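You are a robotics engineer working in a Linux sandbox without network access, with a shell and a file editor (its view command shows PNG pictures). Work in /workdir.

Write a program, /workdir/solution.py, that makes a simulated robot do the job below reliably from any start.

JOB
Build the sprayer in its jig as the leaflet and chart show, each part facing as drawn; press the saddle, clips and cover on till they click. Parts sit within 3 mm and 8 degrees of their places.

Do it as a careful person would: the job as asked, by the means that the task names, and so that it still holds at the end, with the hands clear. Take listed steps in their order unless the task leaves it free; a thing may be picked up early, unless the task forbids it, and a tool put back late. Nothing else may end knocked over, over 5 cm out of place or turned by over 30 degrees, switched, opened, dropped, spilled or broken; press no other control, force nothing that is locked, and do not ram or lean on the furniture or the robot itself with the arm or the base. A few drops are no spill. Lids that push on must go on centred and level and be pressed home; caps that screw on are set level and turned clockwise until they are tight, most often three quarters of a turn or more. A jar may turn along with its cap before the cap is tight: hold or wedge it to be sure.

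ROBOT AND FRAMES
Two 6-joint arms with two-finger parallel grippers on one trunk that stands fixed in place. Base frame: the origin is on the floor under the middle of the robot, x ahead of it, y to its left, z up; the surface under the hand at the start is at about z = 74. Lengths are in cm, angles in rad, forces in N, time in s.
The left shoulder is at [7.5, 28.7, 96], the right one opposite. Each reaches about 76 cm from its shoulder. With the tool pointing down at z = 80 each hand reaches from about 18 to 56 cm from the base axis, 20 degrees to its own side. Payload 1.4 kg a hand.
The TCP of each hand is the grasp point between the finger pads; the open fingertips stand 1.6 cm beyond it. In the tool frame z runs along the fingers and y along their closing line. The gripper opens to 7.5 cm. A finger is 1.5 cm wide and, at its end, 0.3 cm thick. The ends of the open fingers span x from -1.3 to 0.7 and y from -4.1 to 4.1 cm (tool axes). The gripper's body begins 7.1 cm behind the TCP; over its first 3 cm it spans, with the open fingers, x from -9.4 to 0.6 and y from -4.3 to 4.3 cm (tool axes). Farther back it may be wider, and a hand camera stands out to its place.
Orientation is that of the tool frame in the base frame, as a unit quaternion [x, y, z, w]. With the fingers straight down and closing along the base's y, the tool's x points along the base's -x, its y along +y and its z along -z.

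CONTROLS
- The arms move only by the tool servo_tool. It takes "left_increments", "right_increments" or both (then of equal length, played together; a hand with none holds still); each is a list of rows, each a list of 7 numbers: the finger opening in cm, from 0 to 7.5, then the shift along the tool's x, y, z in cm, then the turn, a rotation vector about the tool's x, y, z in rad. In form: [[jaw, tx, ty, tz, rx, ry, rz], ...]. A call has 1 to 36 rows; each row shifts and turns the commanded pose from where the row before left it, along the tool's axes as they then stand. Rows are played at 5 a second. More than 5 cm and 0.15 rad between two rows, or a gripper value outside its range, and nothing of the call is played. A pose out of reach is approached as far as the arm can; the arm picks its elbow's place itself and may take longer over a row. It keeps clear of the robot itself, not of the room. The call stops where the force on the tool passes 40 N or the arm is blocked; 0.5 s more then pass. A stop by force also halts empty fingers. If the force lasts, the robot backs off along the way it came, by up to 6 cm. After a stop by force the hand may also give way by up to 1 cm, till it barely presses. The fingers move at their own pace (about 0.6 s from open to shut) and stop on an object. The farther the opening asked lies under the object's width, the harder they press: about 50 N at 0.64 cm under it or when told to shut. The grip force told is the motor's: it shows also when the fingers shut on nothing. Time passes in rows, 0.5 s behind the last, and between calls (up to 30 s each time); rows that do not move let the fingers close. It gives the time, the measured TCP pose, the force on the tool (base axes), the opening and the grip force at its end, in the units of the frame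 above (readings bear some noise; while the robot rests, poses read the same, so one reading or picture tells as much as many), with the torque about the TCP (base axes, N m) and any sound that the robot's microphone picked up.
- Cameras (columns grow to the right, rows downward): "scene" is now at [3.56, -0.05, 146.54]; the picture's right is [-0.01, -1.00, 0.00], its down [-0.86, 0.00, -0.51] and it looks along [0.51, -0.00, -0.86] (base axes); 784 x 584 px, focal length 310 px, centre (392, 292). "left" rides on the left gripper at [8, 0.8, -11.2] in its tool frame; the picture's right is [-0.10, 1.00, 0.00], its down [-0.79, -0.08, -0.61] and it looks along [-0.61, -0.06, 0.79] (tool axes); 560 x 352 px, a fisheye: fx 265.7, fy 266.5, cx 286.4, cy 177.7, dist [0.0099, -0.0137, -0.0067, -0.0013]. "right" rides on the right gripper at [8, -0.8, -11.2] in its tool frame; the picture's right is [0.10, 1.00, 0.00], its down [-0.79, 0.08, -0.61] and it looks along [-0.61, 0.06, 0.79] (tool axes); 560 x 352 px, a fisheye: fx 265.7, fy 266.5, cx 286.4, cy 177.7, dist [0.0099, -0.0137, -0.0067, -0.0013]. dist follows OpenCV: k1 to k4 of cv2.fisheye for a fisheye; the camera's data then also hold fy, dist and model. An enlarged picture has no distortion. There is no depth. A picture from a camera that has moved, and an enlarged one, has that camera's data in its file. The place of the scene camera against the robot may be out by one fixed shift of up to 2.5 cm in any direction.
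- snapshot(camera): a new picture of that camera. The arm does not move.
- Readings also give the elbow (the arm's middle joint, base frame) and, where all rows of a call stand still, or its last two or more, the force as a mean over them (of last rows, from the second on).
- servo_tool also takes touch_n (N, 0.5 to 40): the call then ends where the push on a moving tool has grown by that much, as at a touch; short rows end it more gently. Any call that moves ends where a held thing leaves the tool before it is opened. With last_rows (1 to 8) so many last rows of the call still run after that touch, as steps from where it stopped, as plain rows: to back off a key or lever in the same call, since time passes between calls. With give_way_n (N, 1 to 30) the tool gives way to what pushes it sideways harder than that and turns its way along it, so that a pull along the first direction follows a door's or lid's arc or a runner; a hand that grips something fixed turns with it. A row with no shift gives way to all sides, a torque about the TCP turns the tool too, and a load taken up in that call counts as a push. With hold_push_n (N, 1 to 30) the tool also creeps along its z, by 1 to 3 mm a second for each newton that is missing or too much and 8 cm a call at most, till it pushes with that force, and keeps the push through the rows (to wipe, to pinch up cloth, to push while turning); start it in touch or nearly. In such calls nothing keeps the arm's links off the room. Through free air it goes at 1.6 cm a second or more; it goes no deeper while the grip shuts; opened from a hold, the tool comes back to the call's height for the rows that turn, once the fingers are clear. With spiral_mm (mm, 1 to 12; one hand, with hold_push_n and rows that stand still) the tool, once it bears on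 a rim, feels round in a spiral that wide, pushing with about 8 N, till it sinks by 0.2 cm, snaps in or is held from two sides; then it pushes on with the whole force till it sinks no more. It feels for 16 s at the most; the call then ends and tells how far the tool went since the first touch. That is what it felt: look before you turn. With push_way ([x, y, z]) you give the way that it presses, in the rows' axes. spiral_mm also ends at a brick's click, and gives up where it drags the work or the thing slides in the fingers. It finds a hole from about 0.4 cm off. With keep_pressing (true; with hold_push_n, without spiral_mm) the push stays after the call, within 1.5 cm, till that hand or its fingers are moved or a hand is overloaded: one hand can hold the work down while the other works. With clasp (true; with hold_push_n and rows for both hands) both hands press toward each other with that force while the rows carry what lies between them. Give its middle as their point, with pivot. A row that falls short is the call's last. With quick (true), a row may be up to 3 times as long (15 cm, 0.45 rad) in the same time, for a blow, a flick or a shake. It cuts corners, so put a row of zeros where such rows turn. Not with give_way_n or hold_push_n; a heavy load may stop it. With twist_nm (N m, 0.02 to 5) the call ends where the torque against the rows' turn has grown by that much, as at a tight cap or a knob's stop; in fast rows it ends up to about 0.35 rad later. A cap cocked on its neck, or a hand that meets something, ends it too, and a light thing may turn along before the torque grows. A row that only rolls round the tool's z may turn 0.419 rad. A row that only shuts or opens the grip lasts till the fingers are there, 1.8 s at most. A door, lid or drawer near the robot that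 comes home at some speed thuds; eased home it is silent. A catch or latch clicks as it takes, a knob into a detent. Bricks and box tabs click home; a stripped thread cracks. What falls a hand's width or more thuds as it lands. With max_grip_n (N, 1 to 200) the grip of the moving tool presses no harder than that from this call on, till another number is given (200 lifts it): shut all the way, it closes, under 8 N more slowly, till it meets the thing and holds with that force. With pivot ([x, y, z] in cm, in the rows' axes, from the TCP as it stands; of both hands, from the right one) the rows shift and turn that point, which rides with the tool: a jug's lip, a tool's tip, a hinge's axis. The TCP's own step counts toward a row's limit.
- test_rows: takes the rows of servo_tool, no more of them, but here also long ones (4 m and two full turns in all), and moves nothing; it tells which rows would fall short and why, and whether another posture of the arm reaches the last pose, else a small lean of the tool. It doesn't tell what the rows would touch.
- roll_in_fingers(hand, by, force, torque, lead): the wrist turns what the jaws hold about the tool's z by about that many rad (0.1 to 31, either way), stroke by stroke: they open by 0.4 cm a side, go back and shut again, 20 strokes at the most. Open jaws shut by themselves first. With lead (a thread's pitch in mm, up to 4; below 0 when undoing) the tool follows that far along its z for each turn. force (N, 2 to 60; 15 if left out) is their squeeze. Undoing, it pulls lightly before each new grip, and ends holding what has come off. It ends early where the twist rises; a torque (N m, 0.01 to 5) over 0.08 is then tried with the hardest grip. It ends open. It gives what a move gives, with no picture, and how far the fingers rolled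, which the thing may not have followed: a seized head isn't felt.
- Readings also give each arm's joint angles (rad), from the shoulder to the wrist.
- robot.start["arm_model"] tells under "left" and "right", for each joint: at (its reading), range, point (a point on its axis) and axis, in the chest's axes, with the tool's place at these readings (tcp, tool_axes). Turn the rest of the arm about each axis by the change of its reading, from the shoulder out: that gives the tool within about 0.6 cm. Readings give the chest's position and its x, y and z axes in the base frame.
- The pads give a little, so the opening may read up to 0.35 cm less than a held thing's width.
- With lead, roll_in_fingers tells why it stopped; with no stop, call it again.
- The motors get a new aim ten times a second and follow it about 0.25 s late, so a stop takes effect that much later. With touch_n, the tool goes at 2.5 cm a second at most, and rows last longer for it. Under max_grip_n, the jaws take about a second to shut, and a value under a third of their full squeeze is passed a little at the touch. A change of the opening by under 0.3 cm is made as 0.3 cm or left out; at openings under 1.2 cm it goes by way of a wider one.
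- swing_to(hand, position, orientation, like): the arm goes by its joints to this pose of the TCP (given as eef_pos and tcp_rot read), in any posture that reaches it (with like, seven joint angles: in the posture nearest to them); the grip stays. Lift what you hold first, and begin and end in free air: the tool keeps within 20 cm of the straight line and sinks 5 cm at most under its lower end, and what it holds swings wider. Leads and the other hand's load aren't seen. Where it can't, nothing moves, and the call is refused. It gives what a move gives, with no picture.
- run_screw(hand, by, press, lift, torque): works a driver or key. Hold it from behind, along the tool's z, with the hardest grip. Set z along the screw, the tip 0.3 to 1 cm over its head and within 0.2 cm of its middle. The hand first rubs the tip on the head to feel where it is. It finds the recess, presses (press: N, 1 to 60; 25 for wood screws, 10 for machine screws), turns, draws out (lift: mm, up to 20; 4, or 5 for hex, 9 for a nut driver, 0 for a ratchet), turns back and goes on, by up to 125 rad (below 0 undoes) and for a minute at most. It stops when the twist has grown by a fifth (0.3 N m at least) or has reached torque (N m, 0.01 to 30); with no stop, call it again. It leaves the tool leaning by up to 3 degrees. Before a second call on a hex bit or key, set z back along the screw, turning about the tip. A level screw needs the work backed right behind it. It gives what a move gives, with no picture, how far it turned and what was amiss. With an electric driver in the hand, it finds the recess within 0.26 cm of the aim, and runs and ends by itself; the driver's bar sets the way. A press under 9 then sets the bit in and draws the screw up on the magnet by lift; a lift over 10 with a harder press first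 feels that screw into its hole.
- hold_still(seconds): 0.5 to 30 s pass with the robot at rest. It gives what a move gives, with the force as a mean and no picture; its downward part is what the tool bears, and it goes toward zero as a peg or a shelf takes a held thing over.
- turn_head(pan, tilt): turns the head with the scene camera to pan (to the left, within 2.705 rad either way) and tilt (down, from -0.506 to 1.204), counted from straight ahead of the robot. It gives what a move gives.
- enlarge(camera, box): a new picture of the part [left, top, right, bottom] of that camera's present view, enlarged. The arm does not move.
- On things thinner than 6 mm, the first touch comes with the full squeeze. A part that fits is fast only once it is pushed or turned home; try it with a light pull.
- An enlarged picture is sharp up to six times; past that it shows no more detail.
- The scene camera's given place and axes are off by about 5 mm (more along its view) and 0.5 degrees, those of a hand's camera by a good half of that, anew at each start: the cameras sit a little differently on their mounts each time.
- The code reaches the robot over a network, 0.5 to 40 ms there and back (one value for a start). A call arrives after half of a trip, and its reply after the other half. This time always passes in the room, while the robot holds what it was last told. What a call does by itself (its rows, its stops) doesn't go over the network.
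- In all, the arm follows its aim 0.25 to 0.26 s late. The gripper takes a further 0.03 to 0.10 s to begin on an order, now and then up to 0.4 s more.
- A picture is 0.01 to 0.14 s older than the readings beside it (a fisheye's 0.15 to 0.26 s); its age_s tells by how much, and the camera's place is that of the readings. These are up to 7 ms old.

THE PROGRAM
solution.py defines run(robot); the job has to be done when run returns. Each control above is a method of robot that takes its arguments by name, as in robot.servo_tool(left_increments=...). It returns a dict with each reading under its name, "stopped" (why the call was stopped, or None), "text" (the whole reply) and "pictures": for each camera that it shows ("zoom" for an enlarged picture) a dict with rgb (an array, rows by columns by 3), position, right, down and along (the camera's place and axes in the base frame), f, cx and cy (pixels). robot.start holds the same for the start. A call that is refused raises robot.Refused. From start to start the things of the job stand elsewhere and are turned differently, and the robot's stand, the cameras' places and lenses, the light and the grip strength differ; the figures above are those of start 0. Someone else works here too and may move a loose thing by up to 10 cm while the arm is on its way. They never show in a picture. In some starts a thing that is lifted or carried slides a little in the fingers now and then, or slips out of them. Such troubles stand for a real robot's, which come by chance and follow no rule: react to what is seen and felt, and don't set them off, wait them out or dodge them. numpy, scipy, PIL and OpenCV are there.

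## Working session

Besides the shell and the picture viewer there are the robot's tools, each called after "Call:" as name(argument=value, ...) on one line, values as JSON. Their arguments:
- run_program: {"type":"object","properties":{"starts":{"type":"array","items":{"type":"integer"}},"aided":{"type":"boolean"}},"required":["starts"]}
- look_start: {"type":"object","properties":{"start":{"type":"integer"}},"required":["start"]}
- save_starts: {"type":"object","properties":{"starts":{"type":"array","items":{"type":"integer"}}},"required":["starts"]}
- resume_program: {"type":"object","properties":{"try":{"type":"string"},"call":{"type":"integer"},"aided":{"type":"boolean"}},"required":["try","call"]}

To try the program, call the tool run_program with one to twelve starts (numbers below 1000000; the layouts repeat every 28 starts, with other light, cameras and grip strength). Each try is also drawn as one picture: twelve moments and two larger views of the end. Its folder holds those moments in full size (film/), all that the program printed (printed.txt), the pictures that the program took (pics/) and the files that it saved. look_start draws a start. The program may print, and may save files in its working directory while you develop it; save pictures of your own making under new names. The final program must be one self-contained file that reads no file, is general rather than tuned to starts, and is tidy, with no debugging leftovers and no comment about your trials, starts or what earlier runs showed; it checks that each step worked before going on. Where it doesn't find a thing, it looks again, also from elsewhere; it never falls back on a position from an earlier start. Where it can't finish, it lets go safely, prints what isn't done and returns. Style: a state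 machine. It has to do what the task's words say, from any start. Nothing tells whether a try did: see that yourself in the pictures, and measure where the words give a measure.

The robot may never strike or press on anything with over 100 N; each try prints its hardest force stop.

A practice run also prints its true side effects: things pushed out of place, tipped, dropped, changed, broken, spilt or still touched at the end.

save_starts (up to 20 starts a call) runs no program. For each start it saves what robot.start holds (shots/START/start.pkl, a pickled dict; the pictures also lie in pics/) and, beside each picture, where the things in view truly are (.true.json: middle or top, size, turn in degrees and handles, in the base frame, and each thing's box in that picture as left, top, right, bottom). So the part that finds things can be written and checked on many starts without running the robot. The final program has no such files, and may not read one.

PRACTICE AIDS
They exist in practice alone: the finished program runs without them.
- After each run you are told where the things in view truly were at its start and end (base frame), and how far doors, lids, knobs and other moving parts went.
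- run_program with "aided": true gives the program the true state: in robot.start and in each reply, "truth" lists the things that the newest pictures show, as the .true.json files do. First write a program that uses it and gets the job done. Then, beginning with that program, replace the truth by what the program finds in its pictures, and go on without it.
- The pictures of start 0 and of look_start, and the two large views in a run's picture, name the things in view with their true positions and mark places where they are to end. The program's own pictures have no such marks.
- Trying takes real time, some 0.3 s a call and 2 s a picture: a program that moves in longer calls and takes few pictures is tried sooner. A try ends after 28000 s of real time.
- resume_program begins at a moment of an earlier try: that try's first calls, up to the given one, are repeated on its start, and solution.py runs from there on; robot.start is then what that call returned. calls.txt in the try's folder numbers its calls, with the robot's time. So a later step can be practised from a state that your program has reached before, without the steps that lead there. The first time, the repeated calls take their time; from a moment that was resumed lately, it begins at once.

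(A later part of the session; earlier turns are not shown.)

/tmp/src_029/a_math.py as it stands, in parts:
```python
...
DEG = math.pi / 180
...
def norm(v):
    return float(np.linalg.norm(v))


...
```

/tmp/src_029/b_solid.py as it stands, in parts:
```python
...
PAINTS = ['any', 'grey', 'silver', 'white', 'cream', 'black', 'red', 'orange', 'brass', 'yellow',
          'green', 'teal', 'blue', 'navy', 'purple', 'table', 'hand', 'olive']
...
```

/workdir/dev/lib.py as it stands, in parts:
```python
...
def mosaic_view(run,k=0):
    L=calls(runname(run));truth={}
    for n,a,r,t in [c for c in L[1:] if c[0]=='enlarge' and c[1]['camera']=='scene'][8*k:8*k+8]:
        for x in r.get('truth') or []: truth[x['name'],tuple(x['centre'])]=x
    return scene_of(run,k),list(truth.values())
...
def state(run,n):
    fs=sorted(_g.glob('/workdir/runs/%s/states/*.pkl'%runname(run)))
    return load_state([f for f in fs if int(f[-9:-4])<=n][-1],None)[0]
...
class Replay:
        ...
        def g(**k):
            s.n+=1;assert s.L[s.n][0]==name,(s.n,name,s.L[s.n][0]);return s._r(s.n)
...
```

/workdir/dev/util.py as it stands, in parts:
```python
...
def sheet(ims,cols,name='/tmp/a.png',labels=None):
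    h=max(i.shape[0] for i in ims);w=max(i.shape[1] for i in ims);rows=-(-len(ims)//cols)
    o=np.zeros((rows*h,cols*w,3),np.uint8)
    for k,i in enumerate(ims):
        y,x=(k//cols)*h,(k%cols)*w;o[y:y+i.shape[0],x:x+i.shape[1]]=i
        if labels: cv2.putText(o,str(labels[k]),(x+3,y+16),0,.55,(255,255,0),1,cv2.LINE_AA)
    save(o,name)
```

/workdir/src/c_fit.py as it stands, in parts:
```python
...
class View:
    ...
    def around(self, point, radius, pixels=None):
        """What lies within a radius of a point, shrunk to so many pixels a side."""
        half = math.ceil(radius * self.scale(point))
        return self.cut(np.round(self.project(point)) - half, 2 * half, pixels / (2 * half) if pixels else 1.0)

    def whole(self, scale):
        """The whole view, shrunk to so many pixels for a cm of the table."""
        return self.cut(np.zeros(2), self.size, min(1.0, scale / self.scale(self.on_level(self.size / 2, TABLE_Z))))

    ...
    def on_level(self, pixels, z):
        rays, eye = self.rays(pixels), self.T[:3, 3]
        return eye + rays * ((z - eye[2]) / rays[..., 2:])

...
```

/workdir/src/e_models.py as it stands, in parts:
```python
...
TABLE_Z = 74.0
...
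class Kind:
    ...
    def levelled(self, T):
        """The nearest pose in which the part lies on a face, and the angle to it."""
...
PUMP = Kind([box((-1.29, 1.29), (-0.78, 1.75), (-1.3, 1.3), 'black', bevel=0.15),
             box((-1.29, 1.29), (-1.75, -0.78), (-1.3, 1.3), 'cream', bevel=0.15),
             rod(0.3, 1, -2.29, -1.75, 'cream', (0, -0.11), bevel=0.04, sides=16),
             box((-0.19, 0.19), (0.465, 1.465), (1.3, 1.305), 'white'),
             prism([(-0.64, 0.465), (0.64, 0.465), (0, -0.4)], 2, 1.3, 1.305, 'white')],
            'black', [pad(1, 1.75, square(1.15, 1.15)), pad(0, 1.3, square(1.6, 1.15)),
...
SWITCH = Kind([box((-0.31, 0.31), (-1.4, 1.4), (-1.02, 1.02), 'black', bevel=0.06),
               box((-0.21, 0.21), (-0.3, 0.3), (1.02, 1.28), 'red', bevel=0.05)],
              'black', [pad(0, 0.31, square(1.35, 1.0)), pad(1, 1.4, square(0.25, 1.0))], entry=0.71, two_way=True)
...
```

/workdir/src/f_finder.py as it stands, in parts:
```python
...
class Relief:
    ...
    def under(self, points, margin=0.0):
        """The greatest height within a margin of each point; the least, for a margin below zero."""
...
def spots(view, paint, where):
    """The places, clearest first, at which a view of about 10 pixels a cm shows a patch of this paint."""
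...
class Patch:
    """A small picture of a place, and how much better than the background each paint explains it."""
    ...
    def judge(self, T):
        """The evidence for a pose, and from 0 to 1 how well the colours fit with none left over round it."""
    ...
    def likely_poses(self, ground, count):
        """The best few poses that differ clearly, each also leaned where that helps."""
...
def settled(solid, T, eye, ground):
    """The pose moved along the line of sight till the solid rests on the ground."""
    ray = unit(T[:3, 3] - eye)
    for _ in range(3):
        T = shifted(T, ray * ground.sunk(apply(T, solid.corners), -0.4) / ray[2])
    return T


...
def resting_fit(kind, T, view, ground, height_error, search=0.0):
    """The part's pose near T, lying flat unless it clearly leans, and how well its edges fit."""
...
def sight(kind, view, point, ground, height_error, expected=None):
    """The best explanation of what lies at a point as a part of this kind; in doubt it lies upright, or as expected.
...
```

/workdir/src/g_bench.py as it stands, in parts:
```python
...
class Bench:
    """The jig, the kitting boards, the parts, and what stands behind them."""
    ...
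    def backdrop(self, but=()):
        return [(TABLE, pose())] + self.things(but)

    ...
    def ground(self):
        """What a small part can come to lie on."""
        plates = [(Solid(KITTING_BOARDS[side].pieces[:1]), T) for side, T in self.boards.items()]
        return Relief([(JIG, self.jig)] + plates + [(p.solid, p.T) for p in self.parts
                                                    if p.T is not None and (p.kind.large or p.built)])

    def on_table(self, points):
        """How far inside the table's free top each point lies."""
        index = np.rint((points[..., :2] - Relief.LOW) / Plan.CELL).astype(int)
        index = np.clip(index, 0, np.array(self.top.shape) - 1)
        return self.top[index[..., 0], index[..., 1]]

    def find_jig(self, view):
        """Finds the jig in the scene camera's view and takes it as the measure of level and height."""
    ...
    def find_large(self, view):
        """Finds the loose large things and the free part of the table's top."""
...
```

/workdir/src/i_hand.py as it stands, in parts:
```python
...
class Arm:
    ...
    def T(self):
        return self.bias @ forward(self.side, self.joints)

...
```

```bash
cd /workdir; sed -n 1,130p src/c_fit.py
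```

```text
# ---------------------------------------------------------------- pictures and model fitting

# Colour of each paint as (log red/green, log blue/green) once grey is balanced, and its tolerance.
HUES = {'red': (1.05, -0.04, 0.28), 'orange': (0.47, -1.0, 0.24), 'brass': (0.16, -0.8, 0.33),
        'yellow': (0.2, -1.1, 0.2), 'green': (-0.6, -0.47, 0.28), 'teal': (-1.0, 0.03, 0.28),
        'blue': (-0.46, 0.52, 0.24), 'navy': (-0.17, 0.5, 0.2), 'purple': (0.25, 0.59, 0.24),
        'table': (-0.24, 0.29, 0.26), 'olive': (-0.12, -0.48, 0.65)}

# Range of brightness of the paints that have no colour.
SHADES = {'black': (-1, 0.38), 'hand': (-1, 0.46), 'grey': (0.1, 9), 'silver': (0.05, 9), 'cream': (0.2, 9),
          'white': (0.23, 9)}


def chroma(colours):
    c = np.log(np.maximum(colours, 0) + 0.025)
    return c[..., 0] - c[..., 1], c[..., 2] - c[..., 1]


def likeness(colours, paint):
    """How well balanced colours, scaled to a table brightness of 0.3, fit a paint (0 to 1)."""
    name = PAINTS[paint]
    u, v = chroma(colours)
    strength = np.hypot(u, v)
    if name in HUES:
        u0, v0, tolerance = HUES[name]
        off = np.arctan2(u * v0 - v * u0, u * u0 + v * v0)
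        share = strength / math.hypot(u0, v0)
        return np.exp(-0.5 * (off / tolerance) ** 2) * np.clip((share - 0.2) / 0.25, 0, 1)
    if name == 'any':
        return np.ones(u.shape, np.float32)
    light = colours.mean(-1)
    plain = np.exp(-0.5 * (strength / {'silver': 0.45, 'cream': 0.28}.get(name, 0.21)) ** 2)
    low, high = SHADES[name]
    return plain * np.clip(np.minimum(light - low, high - light) / 0.13, 0, 1)


def balance(raw):
    """The gain that makes the grey things among these colours grey, and the table 0.3 bright."""
    colours = raw.reshape(-1, 3) / np.float32(255)
    u, v = chroma(colours)
    light = colours.mean(1)
    plain = (np.hypot(u, v) < 0.2) & (light > 0.3) & (light < 0.9)
    table = (v - u > 0.35) & (v - u < 0.95) & (np.abs(u + v) < 0.25)
    tint, levels = np.ones(3), [(0.0, 0.03)]
    if plain.mean() > 0.04:
        tint = np.median(light[plain, None] / colours[plain], 0)
        levels.append((math.log(0.55 / np.median(light[plain])), 0.3 * plain.mean()))
    if table.mean() > 0.04:
        levels.append((math.log(0.3 / np.median(light[table])), table.mean()))
    values, weights = zip(*levels)
    return tint * math.exp(np.average(values, weights=weights))


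class View:
    """An undistorted picture, its camera's pose and the gain that balances its colours."""

    def __init__(self, raw, T, f, centre, gain=1.0):
        self.raw, self.T, self.f, self.centre, self.gain = raw, T, f, centre, gain
        self.size = np.array(raw.shape[1::-1])
        self.blurred = {}
        self.others = []

    @classmethod
    def of(cls, picture):
        u, _, v = np.linalg.svd(np.stack([picture[k] for k in ('right', 'down', 'along')], 1))
        return cls(picture['rgb'], pose(u @ v, picture['position']), picture['f'],
                   np.array([picture['cx'], picture['cy']]) - 0.5, balance(picture['rgb'][::6, ::6]))

    def cut(self, low, side, shrink=1.0):
        """The box of these sides, from this pixel on, as a view of its own."""
        side = np.ceil(np.broadcast_to(side, 2)).astype(int)
        size = np.round(side * shrink).astype(int)
        patch = cv2.getRectSubPix(self.raw, tuple(side.tolist()), tuple((low + (side - 1) / 2).tolist()))
        view = View(cv2.resize(patch, tuple(size.tolist()), interpolation=cv2.INTER_AREA), self.T,
                    self.f * size[0] / side[0], (self.centre - low + 0.5) * size / side - 0.5, self.gain)
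        view.others = self.others
        return view

    def around(self, point, radius, pixels=None):
        """What lies within a radius of a point, shrunk to so many pixels a side."""
        half = math.ceil(radius * self.scale(point))
        return self.cut(np.round(self.project(point)) - half, 2 * half, pixels / (2 * half) if pixels else 1.0)

    def whole(self, scale):
        """The whole view, shrunk to so many pixels for a cm of the table."""
        return self.cut(np.zeros(2), self.size, min(1.0, scale / self.scale(self.on_level(self.size / 2, TABLE_Z))))

    def smooth(self, sigma):
        if sigma not in self.blurred:
            colours = self.raw.astype(np.float32) * (np.float32(self.gain) / 255)
            self.blurred[sigma] = cv2.GaussianBlur(colours, (0, 0), sigma)
        return self.blurred[sigma]

    def pixels(self):
        return np.stack(np.meshgrid(np.arange(self.size[0]), np.arange(self.size[1])), -1)

    def project(self, points):
        c = apply(inv(self.T), points)
        return self.centre + self.f * c[..., :2] / np.maximum(c[..., 2:], 1e-3)

    def rays(self, pixels):
        d = (np.asarray(pixels, float) - self.centre) / self.f
        return unit(np.concatenate([d, np.ones(d.shape[:-1] + (1,))], -1)) @ self.T[:3, :3].T

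    def on_level(self, pixels, z):
        rays, eye = self.rays(pixels), self.T[:3, 3]
        return eye + rays * ((z - eye[2]) / rays[..., 2:])

    def scale(self, point):
        """Pixels per cm at a point."""
        return self.f / max(1.0, (point - self.T[:3, 3]) @ self.T[:3, 2])

    def shows(self, pixels, margin=3):
        return ((pixels > margin) & (pixels < self.size - 1 - margin)).all(-1)

    def colours(self, pixels, sigma=0.6):
        flat = pixels.reshape(len(pixels), -1, 2).astype(np.float32)
        out = cv2.remap(self.smooth(sigma), flat[..., 0], flat[..., 1], cv2.INTER_LINEAR,
                        borderMode=cv2.BORDER_REPLICATE)
        return out.reshape(pixels.shape[:-1] + (3,))


Edges = namedtuple('Edges', 'points pixels normals paints contrast weights index along')


def visible_edges(solid, T, view, step=5.0, most=900):
    """Points on the solid's edges that the view should show, with what lies on both sides."""
    eye = view.T[:3, 3]
    ends, normals = apply(T, solid.edges), solid.edge_normals @ T[:3, :3].T
    facing = (normals * (eye - ends.mean(1))[:, None]).sum(2) > 0
```

```bash
cd /workdir/dev; cat > t_72.py <<'E'
from lib import *
ims=[]
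for run in ('034_start72','034_start70','033_start16','033_start44'):
    v,truth=mosaic_view(run,0)
    t=[x for x in truth if x['name']=='pump'] or [x for x in truth if 'pump' in x['name'] and 'motor' not in x['name']]
    print(run,t[:1])
    c=v.around(np.array(t[0]['centre']),6,420)
    ims.append(np.clip(c.raw*np.float32(c.gain)*1.3,0,255).astype(np.uint8))
sheet(ims,2)
E
python3 t_72.py; grep -n "survey\|scan\|pump" /workdir/runs/034_start72/log.txt | head -40 | cut -c1-200
```

```text
034_start72 [{'name': 'water pump', 'centre': [73.4, 6.8, 75.9], 'size': [4.0, 2.6, 2.6], 'yaw': 41.0, 'tilt': 19, 'foot_top_z': [73.9, 77.9]}]
034_start70 [{'name': 'water pump', 'centre': [49.9, 18.7, 76.3], 'size': [4.0, 2.6, 2.6], 'yaw': 36.0, 'tilt': 0, 'foot_top_z': [75.0, 77.6]}]
033_start16 [{'name': 'water pump', 'centre': [73.4, 6.8, 75.9], 'size': [4.0, 2.6, 2.6], 'yaw': 41.0, 'tilt': 19, 'foot_top_z': [73.9, 77.9]}]
033_start44 [{'name': 'water pump', 'centre': [73.4, 6.8, 75.9], 'size': [4.0, 2.6, 2.6], 'yaw': 41.0, 'tilt': 19, 'foot_top_z': [73.9, 77.9]}]
5:41 t=72 real=92 survey 
6:    survey: jig [60.20 -4.59] boards [-1, 1] missing ['water pump']
8:51 t=77 real=242 search water pump
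9:    survey: jig [60.20 -4.59] boards [1, -1] missing ['water pump']
10:    scan [68.20 -4.59 76.00] False
11:    scan [54.20 -4.59 76.00] False
12:    scan [40.20 -4.59 76.00] False
13:    scan [68.20 13.41 76.00] False
14:    scan [54.20 13.41 76.00] False
15:    scan [40.20 13.41 76.00] False
16:    scan [68.20 -22.59 76.00] False
17:    scan [54.20 -22.59 76.00] False
18:    scan [40.20 -22.59 76.00] False
19:    scan [68.20 31.41 76.00] False
20:    scan [54.20 31.41 76.00] False
21:    scan [40.20 31.41 76.00] False
22:    scan [68.20 -40.59 76.00] False
23:    scan [54.20 -40.59 76.00] False
24:    scan [40.20 -40.59 76.00] False
25:94 t=261 real=507 choose water pump
83:151 t=351 real=613 search water pump
84:    survey: jig [60.20 -4.59] boards [1, -1] missing []
85:161 t=358 real=642 choose water pump
86:161 t=358 real=642 check water pump
90:    CHECK water pump 5.37 96.83
93:    CHECK water pump 5.13 117.66
94:170 t=388 real=675 search water pump
95:    survey: jig [60.20 -4.59] boards [1, -1] missing []
96:180 t=396 real=702 choose water pump
97:180 t=396 real=702 check water pump
101:    CHECK water pump 4.99 96.10
104:    CHECK water pump 5.34 94.51
105:190 t=432 real=741 search water pump
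106:    survey: jig [60.20 -4.59] boards [1, -1] missing []
107:200 t=440 real=769 choose water pump
108:200 t=440 real=769 check water pump
112:    CHECK water pump 4.59 111.35
115:    CHECK water pump 4.43 89.00
116:209 t=468 real=805 search water pump
117:    survey: jig [60.20 -4.59] boards [1, -1] missing ['water pump']
```

View /tmp/a.png

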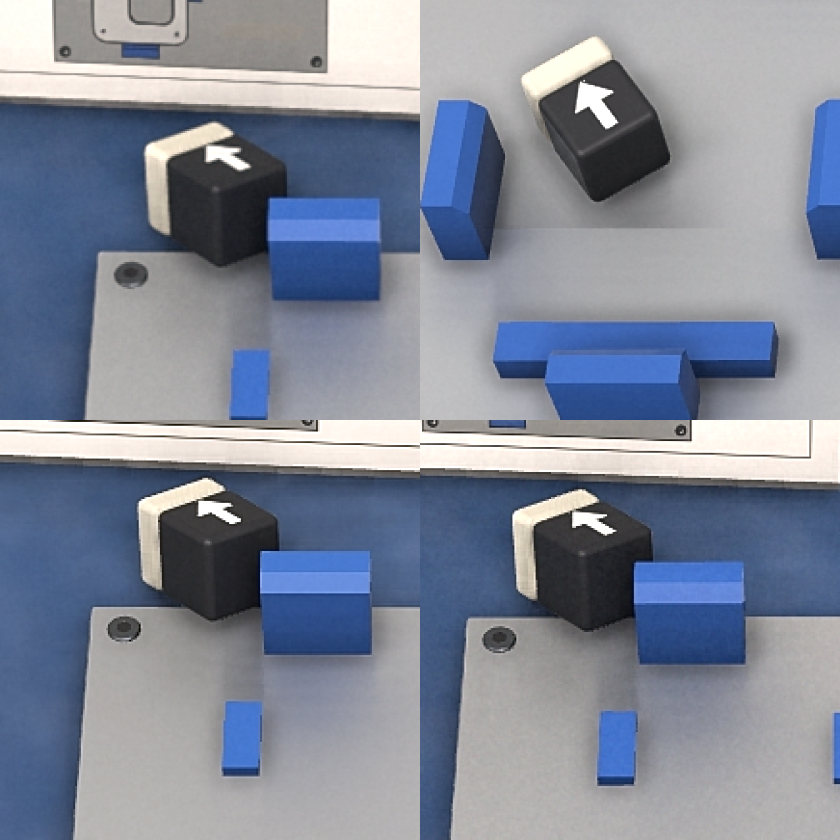

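```bash
cd /workdir/dev; cat > t_72.py <<'E'
from lib import *
for run,k in (('034_start72',0),('034_start72',1),('034_start70',0),('034_start70',1),('034_start70',2)):
    v,truth=mosaic_view(run,k)
    t=[x for x in truth if x['name']=='water pump'][0]
    b=Bench();b.find_jig(v);v.T=b.jig@b.scene_camera;b.find_large(v);v.others=b.backdrop()
    small=v.whole(10.5)
    pts=spots(small,PUMP.paint,lambda p:b.on_table(p)>0)[:40]
    ranked=sorted(((Patch(PUMP,v,p).spare[32:56,32:56].mean(),p) for p in pts),key=lambda e:-e[0])
    print(run,k,t['centre'],len(pts),'gain',v.gain.round(2))
    for s,p in ranked[:5]:
        q=sight(PUMP,v,p,b.ground(),.05)
        print('   %.2f'%s,p.round(1),'%.2f'%q.quality,None if q.T is None else (q.T[:3,3].round(1),round(PUMP.levelled(q.T)[1]/DEG)),'top %.1f'%b.on_table(p))
E
python3 t_72.py
```

```text
034_start72 0 [73.4, 6.8, 75.9] 40 gain [1.08 1.01 0.97]
   0.67 [72.   6.6 75.3] 0.14 (array([74.3,  6.5, 75.3]), 0) top 4.2
   0.22 [ 53.  -34.2  75.3] 0.00 None top 16.4
   0.13 [49.1 39.7 75.3] 0.18 (array([49.1, 41.5, 76.2]), 26) top 11.8
   0.07 [ 49.  -29.3  75.3] 0.00 None top 12.2
   0.05 [ 59.3 -32.2  75.3] 0.00 None top 17.6
034_start72 1 [73.4, 6.8, 75.9] 40 gain [1.08 1.01 0.97]
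   0.67 [72.1  6.6 75.3] 0.05 (array([75.4,  6.9, 75.8]), 0) top 4.2
   0.22 [ 53.  -34.2  75.3] 0.00 None top 16.4
   0.13 [49.1 39.7 75.3] 0.22 (array([49.2, 41.7, 76.2]), 25) top 11.8
   0.07 [ 49.  -29.3  75.3] 0.00 None top 12.2
   0.05 [ 59.3 -32.2  75.3] 0.00 None top 17.6
034_start70 0 [49.9, 18.7, 76.3] 40 gain [0.99 0.95 0.94]
   0.39 [50.  19.  75.3] 0.74 (array([50.7, 19.5, 76.3]), 0) top 20.2
   0.14 [36.8 26.9 75.3] 0.35 (array([38.1, 26.6, 76.2]), 18) top 7.6
   0.14 [61.9 -4.4 75.3] 0.00 None top 13.0
   0.13 [37.  25.8 75.3] 0.40 (array([37.9, 26.6, 76.1]), 15) top 8.0
   0.08 [36.3 45.4 75.3] 0.14 (array([35.3, 44.1, 76.1]), 0) top 7.6
034_start70 1 [49.9, 18.7, 76.3] 40 gain [0.99 0.95 0.94]
   0.40 [50.  19.  75.3] 0.74 (array([50.8, 19.5, 76.3]), 0) top 20.2
   0.14 [61.9 -4.4 75.3] 0.00 None top 13.0
   0.13 [37.  25.8 75.3] 0.41 (array([37.9, 26.6, 76.1]), 15) top 8.0
   0.13 [36.8 27.  75.3] 0.43 (array([38.1, 26.6, 76.2]), 18) top 7.6
   0.08 [36.1 45.4 75.3] 0.09 (array([35.1, 44.2, 76.1]), 0) top 7.3
034_start70 2 [49.9, 18.7, 76.3] 40 gain [0.99 0.95 0.94]
   0.40 [50.  19.  75.3] 0.74 (array([50.7, 19.5, 76.3]), 0) top 20.2
   0.14 [61.9 -4.4 75.3] 0.00 None top 13.0
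   0.14 [36.8 26.9 75.3] 0.41 (array([37.9, 26.6, 76.1]), 15) top 7.6
   0.13 [37.  25.8 75.3] 0.40 (array([37.9, 26.6, 76.1]), 15) top 8.0
   0.08 [36.1 45.4 75.3] 0.10 (array([35.3, 44.1, 76.1]), 0) top 7.3
```

```bash
cd /workdir; grep -n "" runs/034_start70/log.txt | sed -n 1,200p | grep -E "survey|pump|switch|scan" | head -60 | cut -c1-220
```

```text
5:41 t=80 real=100 survey 
6:    survey: jig [50.21 13.43] boards [1, -1] missing ['water pump']
8:51 t=85 real=262 search water pump
9:    survey: jig [50.21 13.43] boards [1, -1] missing ['water pump']
10:    scan [58.21 13.43 76.00] True
11:62 t=138 real=353 choose water pump
12:62 t=138 real=357 plan water pump
14:62 t=138 real=364 approach water pump
16:65 t=158 real=375 look_again water pump
18:67 t=163 real=383 search water pump
19:    survey: jig [50.21 13.43] boards [1, -1] missing ['water pump']
20:    scan [71.65 16.66 76.00] False
21:    scan [58.21 13.43 76.00] False
22:    scan [44.21 13.43 76.00] False
23:    scan [30.21 13.43 76.00] False
24:    scan [58.21 31.43 76.00] False
25:    scan [44.21 31.43 76.00] False
26:    scan [30.21 31.43 76.00] False
27:    scan [58.21 -4.57 76.00] False
28:    scan [44.21 -4.57 76.00] False
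29:    scan [30.21 -4.57 76.00] False
30:    scan [58.21 49.43 76.00] False
31:    scan [44.21 49.43 76.00] False
32:    scan [30.21 49.43 76.00] False
33:    scan [58.21 -22.57 76.00] True
34:106 t=296 real=599 choose water pump
35:106 t=296 real=599 plan water pump
37:106 t=296 real=600 search water pump
38:    survey: jig [50.21 13.43] boards [1, -1] missing ['water pump']
39:    scan [75.62 -13.25 76.00] False
40:    scan [58.21 13.43 76.00] False
41:    scan [44.21 13.43 76.00] False
42:    scan [30.21 13.43 76.00] False
43:    scan [58.21 31.43 76.00] False
44:    scan [44.21 31.43 76.00] False
45:    scan [30.21 31.43 76.00] True
46:131 t=385 real=729 choose water pump
47:131 t=385 real=729 plan water pump
49:131 t=385 real=731 approach water pump
51:133 t=391 real=736 plan water pump
53:133 t=391 real=737 approach water pump
55:135 t=397 real=741 look_again water pump
57:137 t=402 real=746 plan water pump
59:137 t=402 real=747 approach water pump
61:139 t=409 real=753 look_again water pump
63:141 t=414 real=757 search water pump
64:    survey: jig [50.21 13.43] boards [1, -1] missing ['water pump']
65:    scan [39.65 23.05 76.00] False
66:    scan [58.21 13.43 76.00] False
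67:    scan [44.21 13.43 76.00] False
68:    scan [30.21 13.43 76.00] False
69:    scan [58.21 31.43 76.00] False
70:    scan [44.21 31.43 76.00] False
71:    scan [30.21 31.43 76.00] False
72:    scan [58.21 -4.57 76.00] False
73:    scan [44.21 -4.57 76.00] False
74:    scan [30.21 -4.57 76.00] False
75:    scan [58.21 49.43 76.00] False
76:    scan [44.21 49.43 76.00] False
77:    scan [30.21 49.43 76.00] False
```

```bash
cd /workdir/dev; cat > t_72.py <<'E'
from lib import *
run='034_start70'
b=state(run,51).bench
v,truth=mosaic_view(run,1)
for p in b.parts: print(p.name,None if p.T is None else p.T[:3,3].round(1),[x['centre'] for x in truth if x['name'] in p.name][:2])
v.T=b.jig@b.scene_camera
v.others=b.backdrop([p for p in b.parts if not p.kind.large])
small=v.whole(10.5)
for kind in (PUMP,SWITCH):
    pts=spots(small,kind.paint,lambda p:b.on_table(p)>0)[:40]
    ranked=sorted(((Patch(kind,v,p).spare[32:56,32:56].mean(),p) for p in pts),key=lambda e:-e[0])
    for s,p in ranked[:7]:
        q=sight(kind,v,p,b.ground(),.05)
        print('   %.2f'%s,p.round(1),'%.2f'%q.quality,None if q.T is None else (q.T[:3,3].round(1),round(kind.levelled(q.T)[1]/DEG)),'top %.1f'%b.on_table(p))
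    print()
E
python3 t_72.py
```

```text
lower shell [55.7 42.8 76.3] [[57.2, 40.9, 75.8]]
water pump None [[49.9, 18.7, 76.3]]
pump motor [36.8 27.1 75.4] [[37.6, 26.0, 75.3]]
inlet valve [26.8 41.5 75. ] [[28.0, 39.9, 75.0]]
inline filter [34.5  8.4 74.9] [[35.0, 7.6, 74.9]]
brass jet [29.7 35.2 74.8] [[31.0, 34.3, 74.8]]
lamp board [33.9 46.2 76.4] [[35.7, 45.0, 76.4]]
trigger switch [47.8 19.1 75.9] [[61.1, -5.0, 75.1]]
battery cell [ 32.9 -33.5  74.9] [[31.9, -33.7, 75.3]]
charging board [ 41.5 -19.1  76.1] [[40.9, -20.0, 76.1]]
control board [ 38.6 -13.2  76.1] [[38.3, -13.8, 76.1]]
far cell clip [34.6  1.1 74.6] [[34.9, 0.3, 74.6], [34.5, -6.8, 75.4]]
near cell clip [34.4 -6.1 75.4] [[34.9, 0.3, 74.6], [34.5, -6.8, 75.4]]
motor saddle [30.4 26.3 74.6] [[31.5, 25.4, 74.6]]
vented cover [ 59.6 -20.5  74.1] [[59.0, -22.0, 75.3]]
   0.40 [48.2 19.5 75.3] 0.30 (array([46.3, 18.2, 76.2]), 11) top 20.6
   0.14 [60.7 -3.6 75.3] 0.00 None top 13.0
   0.13 [35.  26.  75.3] 0.42 (array([35.9, 26.8, 76.1]), 15) top 7.6
   0.13 [34.8 27.1 75.3] 0.35 (array([36. , 26.8, 76.2]), 18) top 7.8
   0.08 [33.6 45.5 75.3] 0.07 (array([34.4, 47.1, 76.6]), 0) top 7.3
   0.07 [38.1 26.2 75.3] 0.39 (array([35.8, 26.7, 76.1]), 15) top 10.7
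   0.06 [39.5 25.1 75.3] 0.40 (array([35.8, 26.7, 76.1]), 15) top 12.2

   0.61 [48.2 19.5 75.3] 0.60 (array([47.8, 19.1, 75.9]), 31) top 20.6
   0.21 [60.7 -3.6 75.3] 0.44 (array([61.1, -3.4, 75. ]), 0) top 13.0
   0.21 [35.  26.  75.3] 0.03 (array([35.8, 27.1, 75.2]), 27) top 7.6
   0.17 [34.8 27.1 75.3] 0.02 (array([35.5, 26.8, 75.5]), 23) top 7.8
   0.10 [38.1 26.2 75.3] 0.03 (array([36. , 27.1, 75.4]), 35) top 10.7
   0.09 [33.6 45.5 75.3] 0.12 (array([33.8, 45.5, 76.1]), 27) top 7.3
   0.09 [58.2 43.  75.3] 0.00 None top 9.6
```

```bash
cd /workdir/dev; cat > t_72.py <<'E'
from lib import *
ims=[]
for run,pt in (('034_start70',(48.2,19.5,75.3)),('034_start72',None)):
    b=state(run,51).bench
    v,truth=mosaic_view(run,1)
    v.T=b.jig@b.scene_camera
    v.others=b.backdrop([p for p in b.parts if not p.kind.large])
    if pt is None:
        pt=spots(v.whole(10.5),PUMP.paint,lambda p:np.linalg.norm(p[:,:2]-(73,6),axis=1)<4)[0]
    pt=np.array(pt);g=b.ground()
    P=Patch(PUMP,v,pt)
    print(pt,'floor',g.under(P.view.on_level(np.full(2,43.5),TABLE_Z+1.5)),[PAINTS[k] for k in P.gains])
    up=lambda a:cv2.resize(a,(264,264),interpolation=cv2.INTER_NEAREST)
    ims.append(up(np.clip(P.view.raw*1.3,0,255).astype(np.uint8)))
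    for k,gn in P.gains.items(): ims.append(up(np.repeat(np.clip(128+50*gn,0,255).astype(np.uint8)[...,None],3,2)))
    close=v.around(pt,2*PUMP.reach+1)
    for poses in P.likely_poses(g,8):
        for T in poses:
            f=resting_fit(PUMP,T,close,g,.05)
            print('  ',T[:3,3].round(1),'up',T[2,:3].round(1),'y',T[:3,1].round(1),'ev %.0f'%P.judge(T)[0],'-> settled',settled(PUMP.solid,T,v.T[:3,3],g)[:3,3].round(1),f.T[:3,3].round(1),'%.2f'%f.score)
sheet(ims,4)
E
python3 t_72.py
```

```text
[48.2 19.5 75.3] floor 75.0 ['white', 'cream', 'black']
   [46.5 18.5 76.3] up [-0.  0. -1.] y [0.9 0.5 0. ] ev 511 -> settled [46.5 18.5 76.3] [46.2 18.2 76.2] 0.34
   [46.5 18.5 76.3] up [-1.  0.  0.] y [0.9 0.5 0. ] ev 511 -> settled [46.5 18.5 76.3] [46.2 18.3 76.2] 0.32
   [46.2 18.2 76.3] up [-1.  -0.3  0.1] y [ 0.8  0.5 -0.3] ev 534 -> settled [45.9 18.  76.8] [45.9 18.1 76.8] 0.43
   [46.5 18.6 76.3] up [1. 0. 0.] y [0.9 0.5 0. ] ev 519 -> settled [46.5 18.6 76.3] [46.3 18.4 76.3] 0.34
   [46.8 18.6 76.3] up [ 1.   0.2 -0.1] y [0.8 0.5 0.2] ev 522 -> settled [46.5 18.5 76.7] [46.9 18.7 76.7] 0.46
   [48.9 19.9 76.3] up [0. 0. 1.] y [-0.9 -0.5  0. ] ev 475 -> settled [48.9 19.9 76.3] [48.9 20.  76.3] 0.97
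   [46.6 18.5 76.3] up [0. 0. 1.] y [0.9 0.5 0. ] ev 382 -> settled [46.6 18.5 76.3] [46.3 18.4 76.3] 0.19
   [46.9 18.6 76.3] up [0.1 0.2 1. ] y [0.8 0.5 0.2] ev 393 -> settled [46.6 18.5 76.7] [47.  18.6 76.8] 0.33
   [48.6 19.1 76.3] up [-0.  0. -1.] y [-0.5  0.9  0. ] ev 406 -> settled [48.6 19.1 76.3] [48.8 19.3 76.3] 0.66
   [48.6 19.1 76.3] up [-1.  0.  0.] y [-0.5  0.9  0. ] ev 407 -> settled [48.6 19.1 76.3] [48.8 19.3 76.3] 0.65
   [48.2 18.7 76.3] up [-0.8 -0.1  0.5] y [-0.4  0.9 -0.1] ev 465 -> settled [47.8 18.5 76.9] [48.  18.6 76.9] 0.43
   [48.7 19.3 76.3] up [0. 0. 1.] y [-0.7  0.7  0. ] ev 392 -> settled [48.7 19.3 76.3] [48.8 19.3 76.3] 0.47
[72.791  4.868 75.3  ] floor 74.0 ['white', 'cream', 'black']
   [76.1  4.9 75.8] up [ 0. -1.  0.] y [ 0.  0. -1.] ev 1430 -> settled [76.1  4.9 75.8] [76.2  5.3 75.8] 0.11
   [76.1  4.9 75.8] up [-0.1 -1.  -0.1] y [-0.1  0.  -1. ] ev 1456 -> settled [75.8  4.9 76. ] [76.2  5.3 75.7] 0.12
   [76.1  4.9 75.8] up [ 0. -1.  0.] y [ 0. -0. -1.] ev 1429 -> settled [76.1  4.9 75.8] [76.1  4.7 75.8] 0.12
   [76.1  4.8 75.8] up [ 0.2 -0.9 -0.2] y [-0.3 -0.  -0.9] ev 1443 -> settled [75.6  4.8 76.3] [75.8  4.8 76.3] 0.13
   [76.1  4.9 75.8] up [ 0. -1.  0.] y [-0.  0. -1.] ev 1424 -> settled [76.1  4.9 75.8] [76.   5.2 75.7] 0.10
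   [76.1  4.9 75.8] up [-0.2 -0.9  0.2] y [-0.3  0.  -0.9] ev 1452 -> settled [75.6  4.9 76.3] [75.5  5.2 76.3] 0.18
   [76.1  5.1 75.8] up [ 0. -1.  0.] y [-0. -0. -1.] ev 1406 -> settled [76.1  5.1 75.8] [76.4  5.1 75.8] 0.14
   [76.1  5.1 75.8] up [ 0.1 -1.   0.1] y [-0.1  0.  -1. ] ev 1447 -> settled [75.8  5.  76. ] [76.1  5.4 75.7] 0.16
   [75.   5.  75.3] up [0. 0. 1.] y [-1.  0.  0.] ev 1267 -> settled [75.   5.  75.3] [75.1  4.8 75.3] 0.26
   [75.   4.7 75.3] up [ 0.  -0.2  1. ] y [-1.   0.2 -0.2] ev 1264 -> settled [74.6  4.7 75.7] [75.1  4.7 75.3] 0.25
   [75.4  4.9 75.8] up [ 0. -1.  0.] y [ 0.  0. -1.] ev 1293 -> settled [75.4  4.9 75.8] [75.2  4.7 75.7] 0.10
   [76.1  4.8 75.8] up [-0.2 -1.   0.1] y [-0.2  0.  -1. ] ev 1474 -> settled [75.8  4.8 76.1] [76.4  4.7 75.8] 0.10
   [75.4  4.9 75.8] up [ 0. -1.  0.] y [-0. -0. -1.] ev 1289 -> settled [75.4  4.9 75.8] [75.2  4.7 75.7] 0.10
   [76.1  4.8 75.8] up [ 0.2 -1.  -0.1] y [-0.2 -0.  -1. ] ev 1460 -> settled [75.8  4.8 76.1] [76.4  4.7 75.7] 0.11
   [75.4  4.9 75.8] up [ 0. -1.  0.] y [ 0. -0. -1.] ev 1285 -> settled [75.4  4.9 75.8] [75.1  4.9 75.8] 0.09
   [76.1  4.8 75.8] up [-0.1 -1.  -0.2] y [-0.2  0.  -1. ] ev 1462 -> settled [75.8  4.8 76.1] [76.4  4.7 75.7] 0.10
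```

View /tmp/a.png

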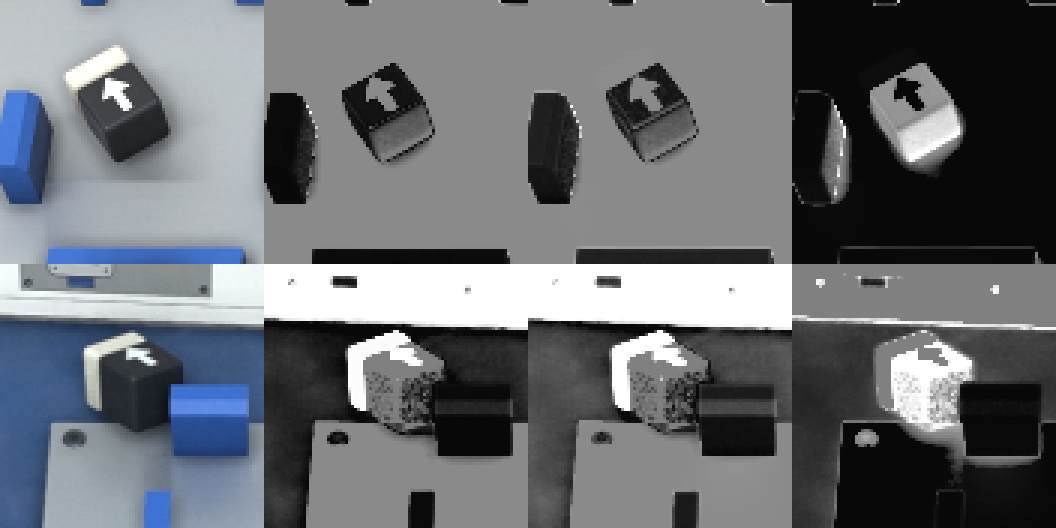

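```bash
cd /workdir; sed -n 60,126p src/b_solid.py; sed -n 130,293p src/c_fit.py
```

```text
    return middle - half, middle + half


class Solid:
    """A rigid set of convex pieces."""

    def __init__(self, pieces):
        self.pieces = pieces
        self.corners = np.vstack([p.corners for p in pieces])
        self.lo, self.hi = self.corners.min(0), self.corners.max(0)
        self.middle = (self.lo + self.hi) / 2
        self.radius = np.linalg.norm(self.corners - self.middle, axis=1).max()
        self.middles = np.array([p.middle for p in pieces])
        self.radii = np.array([p.radius for p in pieces])
        self.paints = np.array([p.paint for p in pieces])
        self.piece_lo = np.array([p.corners.min(0) for p in pieces])
        self.piece_hi = np.array([p.corners.max(0) for p in pieces])
        self.edges = np.vstack([p.corners[p.ends] for p in pieces])
        self.edge_normals = np.vstack([p.normals[p.faces] for p in pieces])
        self.edge_piece = np.concatenate([np.full(len(p.ends), i) for i, p in enumerate(pieces)])
        self.edge_bevel = np.array([p.bevel for p in pieces])[self.edge_piece]
        self.edge_sharp = np.array([p.sharp for p in pieces])[self.edge_piece]
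        self.edge_smooth = (self.edge_normals[:, 0] * self.edge_normals[:, 1]).sum(1) > 0.85

    def cast(self, T, origin, rays, hits):
        """Lowers hits (distance, paint, normal) where unit rays meet this solid sooner."""
        o = apply(inv(T), origin)
        local = rays @ T[:3, :3]
        to = self.middles - o
        reach = np.sqrt(np.maximum((to ** 2).sum(1) - self.radii ** 2, 0))
        reach[reach == 0] = -1e9
        near = to @ local.T > reach[:, None]
        for k in np.flatnonzero(near.any(1)):
            piece, rows = self.pieces[k], np.flatnonzero(near[k])
            slope = local[rows] @ piece.normals.T
            t = (piece.offsets - piece.normals @ o) / np.where(np.abs(slope) < 1e-12, 1e-12, slope)
            entering = np.where(slope < 0, t, -1e9)
            enter, leave = entering.max(1), np.where(slope >= 0, t, 1e9).min(1)
            met = (enter < leave) & (enter > 0) & (enter < hits[0][rows])
            rows = rows[met]
            hits[0][rows], hits[1][rows] = enter[met], piece.paint
            hits[2][rows] = piece.normals[entering[met].argmax(1)] @ T[:3, :3].T

    def clearance(self, points, cap):
        """Distance of local points from this solid, negative inside, at most cap."""
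        out = np.full(len(points), float(cap))
        rows = np.flatnonzero(((points > self.lo - cap) & (points < self.hi + cap)).all(1))
        if not len(rows):
            return out
        points = points[rows]
        near = ((self.piece_hi > points.min(0) - cap) & (self.piece_lo < points.max(0) + cap)).all(1)
        best = out[rows]
        for k in np.flatnonzero(near):
            piece = self.pieces[k]
            best = np.minimum(best, (points @ piece.normals.T - piece.offsets).max(1))
        out[rows] = best
        return out


def cast(things, origin, rays):
    """Distance, paint and normal of what each ray meets first among (solid, pose) pairs."""
    hits = np.full(len(rays), 1e6), np.zeros(len(rays), int), np.zeros((len(rays), 3))
    for solid, T in things:
        solid.cast(T, origin, rays, hits)
    return hits


    facing = (normals * (eye - ends.mean(1))[:, None]).sum(2) > 0
    outline = facing[:, 0] ^ facing[:, 1]
    ahead = ((ends - eye) @ view.T[:3, 2] > 1.5).all(1)
    flat = view.project(ends)
    inside = ((flat.max(1) > 0) & (flat.min(1) < view.size)).all(1)
    crease = facing.all(1) & ~solid.edge_smooth & (solid.edge_bevel < 0.12)
    index = np.flatnonzero((outline | crease) & ahead & inside & solid.edge_sharp)
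    length = np.minimum(np.linalg.norm(flat[index, 1] - flat[index, 0], axis=1), 900)
    step = max(step, length.sum() / (3 * most))
    counts = np.diff(np.floor(np.r_[0, np.cumsum(length / step)]).astype(int))
    first = np.repeat(np.cumsum(counts) - counts, counts)
    along = (np.arange(counts.sum()) - first + 0.5) / np.repeat(counts, counts)
    index = np.repeat(index, counts)
    run = ends[index, 1] - ends[index, 0]
    sharp = ends[index, 0] + along[:, None] * run
    pixels = view.project(sharp)
    tangent = unit(view.project(sharp + 0.01 * unit(run)) - pixels)
    across = np.c_[tangent[:, 1], -tangent[:, 0]]
    pair = normals[index]
    outward = unit(np.cross(run, sharp - eye))
    outward *= np.where((outward * pair.sum(1)).sum(1) < 0, -1, 1)[:, None]
    outward = np.where(outline[index, None], outward, unit(pair.sum(1)))
    core = pair.sum(1) / np.maximum(1 + (pair[:, 0] * pair[:, 1]).sum(1), 0.3)[:, None]
    points = sharp + solid.edge_bevel[index, None] * (outward - core)
    rounded = solid.edge_bevel[index] / np.linalg.norm(run, axis=1)
    keep = view.shows(pixels) & ((np.minimum(along, 1 - along) > rounded) | (rounded > 0.15))
    rows = np.flatnonzero(keep)
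    n = len(rows)
    probes = np.vstack([pixels[rows] + s * across[rows] for s in (0, -1.3, 1.3)])
    depth, paint, normal = cast([(solid, T)] + view.others, eye, view.rays(probes))
    depth, paint, normal = depth.reshape(3, n), paint.reshape(3, n), normal.reshape(3, n, 3)
    distance = np.linalg.norm(sharp[rows] - eye, axis=1)
    differs = (paint[1] != paint[2]) | ((normal[1] * normal[2]).sum(1) < 0.85) | (
        np.abs(depth[1] - depth[2]) > 0.7)
    hand = (paint[1:] == PAINT['hand']) & (depth[1:] < distance) & (solid.paints[0] != PAINT['hand'])
    seen = (depth[0] > distance - 0.04) & differs & ~hand.any(0)
    height = eye[2] + depth[1:] * view.rays(pixels[rows])[:, 2]
    contrast = normal[2, :, 2] - normal[1, :, 2] + np.clip(0.5 * (height[1] - height[0]), -0.6, 0.6)
    contrast = np.where(paint[1] == paint[2], contrast, 0)
    weights = np.where(paint[1] == paint[2], np.clip(np.abs(contrast), 0.15, 0.8), 1.0)
    chosen = np.flatnonzero(seen)
    if len(chosen) > most:
        chosen = chosen[np.linspace(0, len(chosen) - 1, most).astype(int)]
    rows = rows[chosen]
    return Edges(points[rows], view.project(points[rows]), across[rows], paint[1:, chosen].T,
                 contrast[chosen], weights[chosen], index[rows], along[rows])


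def edge_evidence(view, edges, reach):
    """Offsets across each edge point at which the picture has a fitting edge, and their strength."""
    stride = max(1.0, reach / 14)
    offsets = np.arange(-reach - 2 * stride, reach + 2.1 * stride, stride)
    tangent = np.c_[-edges.normals[:, 1], edges.normals[:, 0]]
    line = edges.pixels[:, None] + offsets[:, None] * edges.normals[:, None]
    sigma = 0.6 * round(stride)
    colours = sum(view.colours(line + s * tangent[:, None], sigma) for s in (-1.5, 0, 1.5)) / 3
    change = colours[:, 2:] - colours[:, :-2]
    slope = np.linalg.norm(change, axis=2)
    left, mid, right = slope[:, :-2], slope[:, 1:-1], slope[:, 2:]
    peak = (mid >= left) & (mid > right)
    places = offsets[2:-2] + stride * peak * 0.5 * (left - right) / np.minimum(left - 2 * mid + right, -1e-6)
    floor = 0.025 + 0.09 * colours[:, 2:-2].mean(2)
    strength = peak * mid ** 2 / (mid ** 2 + floor ** 2)
    sides = colours[:, :-4], colours[:, 4:]
    for side in (0, 1):
        for paint in set(edges.paints[:, side]) - {PAINT['any']}:
            rows = np.flatnonzero(edges.paints[:, side] == paint)
            strength[rows] *= 0.1 + 0.9 * likeness(sides[side][rows], paint)
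            if PAINTS[paint] in HUES or PAINTS[paint] == 'black':
                rows = rows[edges.paints[rows, 1 - side] == PAINT['any']]
                strength[rows] *= 1 - 0.7 * likeness(sides[1 - side][rows], paint)
    brighter = np.sign(change[:, 1:-1].sum(2))
    wrong = brighter * edges.contrast[:, None] < -0.25
    return places, np.where(wrong, 0.25, 1) * strength * view.shows(line[:, 2:-2], 1)


def edge_jacobian(view, edges, pivot):
    """Pixels that each edge point moves across its edge for a twist about the pivot."""
    c = apply(inv(view.T), edges.points)
    n = edges.normals
    pull = np.c_[n, -(n * c[:, :2]).sum(1) / c[:, 2]] * (view.f / c[:, 2:]) @ view.T[:3, :3].T
    return np.c_[pull, np.cross(edges.points - pivot, pull)]


def matched(places, strength, expected, sigma):
    """Soft choice among each point's candidates: the weight of the match and its offset."""
    share = strength * np.exp(-0.5 * ((places - expected[:, None]) / sigma) ** 2)
    total = share.sum(1)
    return total / (total + 0.12), (share * places).sum(1) / (total + 1e-9), total


def best_shift(view, edges, reach):
    """The shift of the picture, within reach pixels, that lays most edge points on edges."""
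    stride = max(1, round(reach / 22))
    rows = np.linspace(0, len(edges.pixels) - 1, min(350, len(edges.pixels))).astype(int)
    part = Edges(*(a[rows] for a in edges))
    grid = np.arange(-reach, reach + 0.1, stride)
    shifts = np.stack(np.meshgrid(grid, grid), -1).reshape(-1, 2)
    gap = 0.8 * stride + 0.8
    score = np.zeros(len(shifts))
    for paints in {tuple(p) for p in part.paints}:
        k = np.flatnonzero((part.paints == paints).all(1))
        at = part.pixels[k, None] + shifts
        a, b = (view.colours(at + s * part.normals[k, None], 0.6 * stride) for s in (-gap, gap))
        slope = ((a - b) ** 2).sum(2)
        fit = slope / (slope + (0.04 + 0.07 * (a + b).mean(2)) ** 2)
        fit *= (0.1 + 0.9 * likeness(a, paints[0])) * (0.1 + 0.9 * likeness(b, paints[1]))
        fit *= np.where(np.sign((b - a).sum(2)) * part.contrast[k, None] < -0.25, 0.25, 1)
        score += part.weights[k] @ np.where(view.shows(at, 0), fit, 0.15)
    score *= 1 - 0.15 * (shifts ** 2).sum(1) / reach ** 2
    return shifts[score.argmax()]


Fit = namedtuple('Fit', 'T info score count')
SIZE_DOUBT = 0.018


def fit_pose(solid, T, views, info, reach=0.4, pivot=None, search=0.0, mean=None, most=900):
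    """The solid's pose that best fits the views.

    info is the information matrix, about the pivot, of the expected pose (mean, else T).
    reach and search are how far, in cm, edges are looked for and the whole is shifted first.
    The solid may look a little larger or smaller than it is, so its size tells its distance only roughly.
    """
    mean = T if mean is None else mean
    pivot = apply(T, solid.middle) if pivot is None else pivot
    if search:
        view = views[0]
        edges = visible_edges(solid, T, view, most=most)
        if len(edges.pixels) > 8:
            scale = view.scale(edges.points.mean(0))
            shift = best_shift(view, edges, search * scale) / scale
            T = shifted(T, view.T[:3, :2] @ shift)
    size = 0.0
    for span in (reach, reach / 2, reach / 4, 0):
        sets = []
        for view in views:
            edges = visible_edges(solid, T, view, most=most)
            if len(edges.pixels):
                scale = view.scale(edges.points.mean(0))
                pixels, close = max(3.0, span * scale, 0.06 * scale), max(1.3, 0.027 * scale)
                J, sight_line = edge_jacobian(view, edges, pivot), edges.points.mean(0) - view.T[:3, 3]
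                swell = J[:, :3] @ sight_line * SIZE_DOUBT / solid.radius
                sets.append((edges.weights, np.c_[J, swell], pixels, close, *edge_evidence(view, edges, pixels)))
        if not sets:
            return Fit(T, info, 0.0, 0)
        prior = block_diag(info, 1)
        off, change = np.r_[twist_between(mean, T, pivot), 0], np.r_[np.zeros(6), size]
        for share in (0.6, 0.5, 0.42, 0.35, 0.3, 0.27, 0.27):
            total, pull, hit, count = prior.copy(), -prior @ off, 0.0, 0.0
            for weights, J, pixels, close, places, strength in sets:
                sigma = max(0.8, share * pixels)
                sure, offset, _ = matched(places, strength, J @ change, sigma)
                w = weights * sure / (4 * sigma ** 2) * min(1, 200 / len(J))
                total += J.T @ (w[:, None] * J)
                pull += J.T @ (w * offset)
                hit += weights @ np.minimum(1, 1.6 * matched(places, strength, J @ change, close)[2])
                count += weights.sum()
            change = np.linalg.solve(total, pull)
        T, size, score = moved(T, change[:6], pivot), change[6], hit / count
    note_size(size * SIZE_DOUBT / solid.radius)  #dev
    return Fit(T, np.linalg.inv(np.linalg.inv(total)[:6, :6]), score, count)
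```

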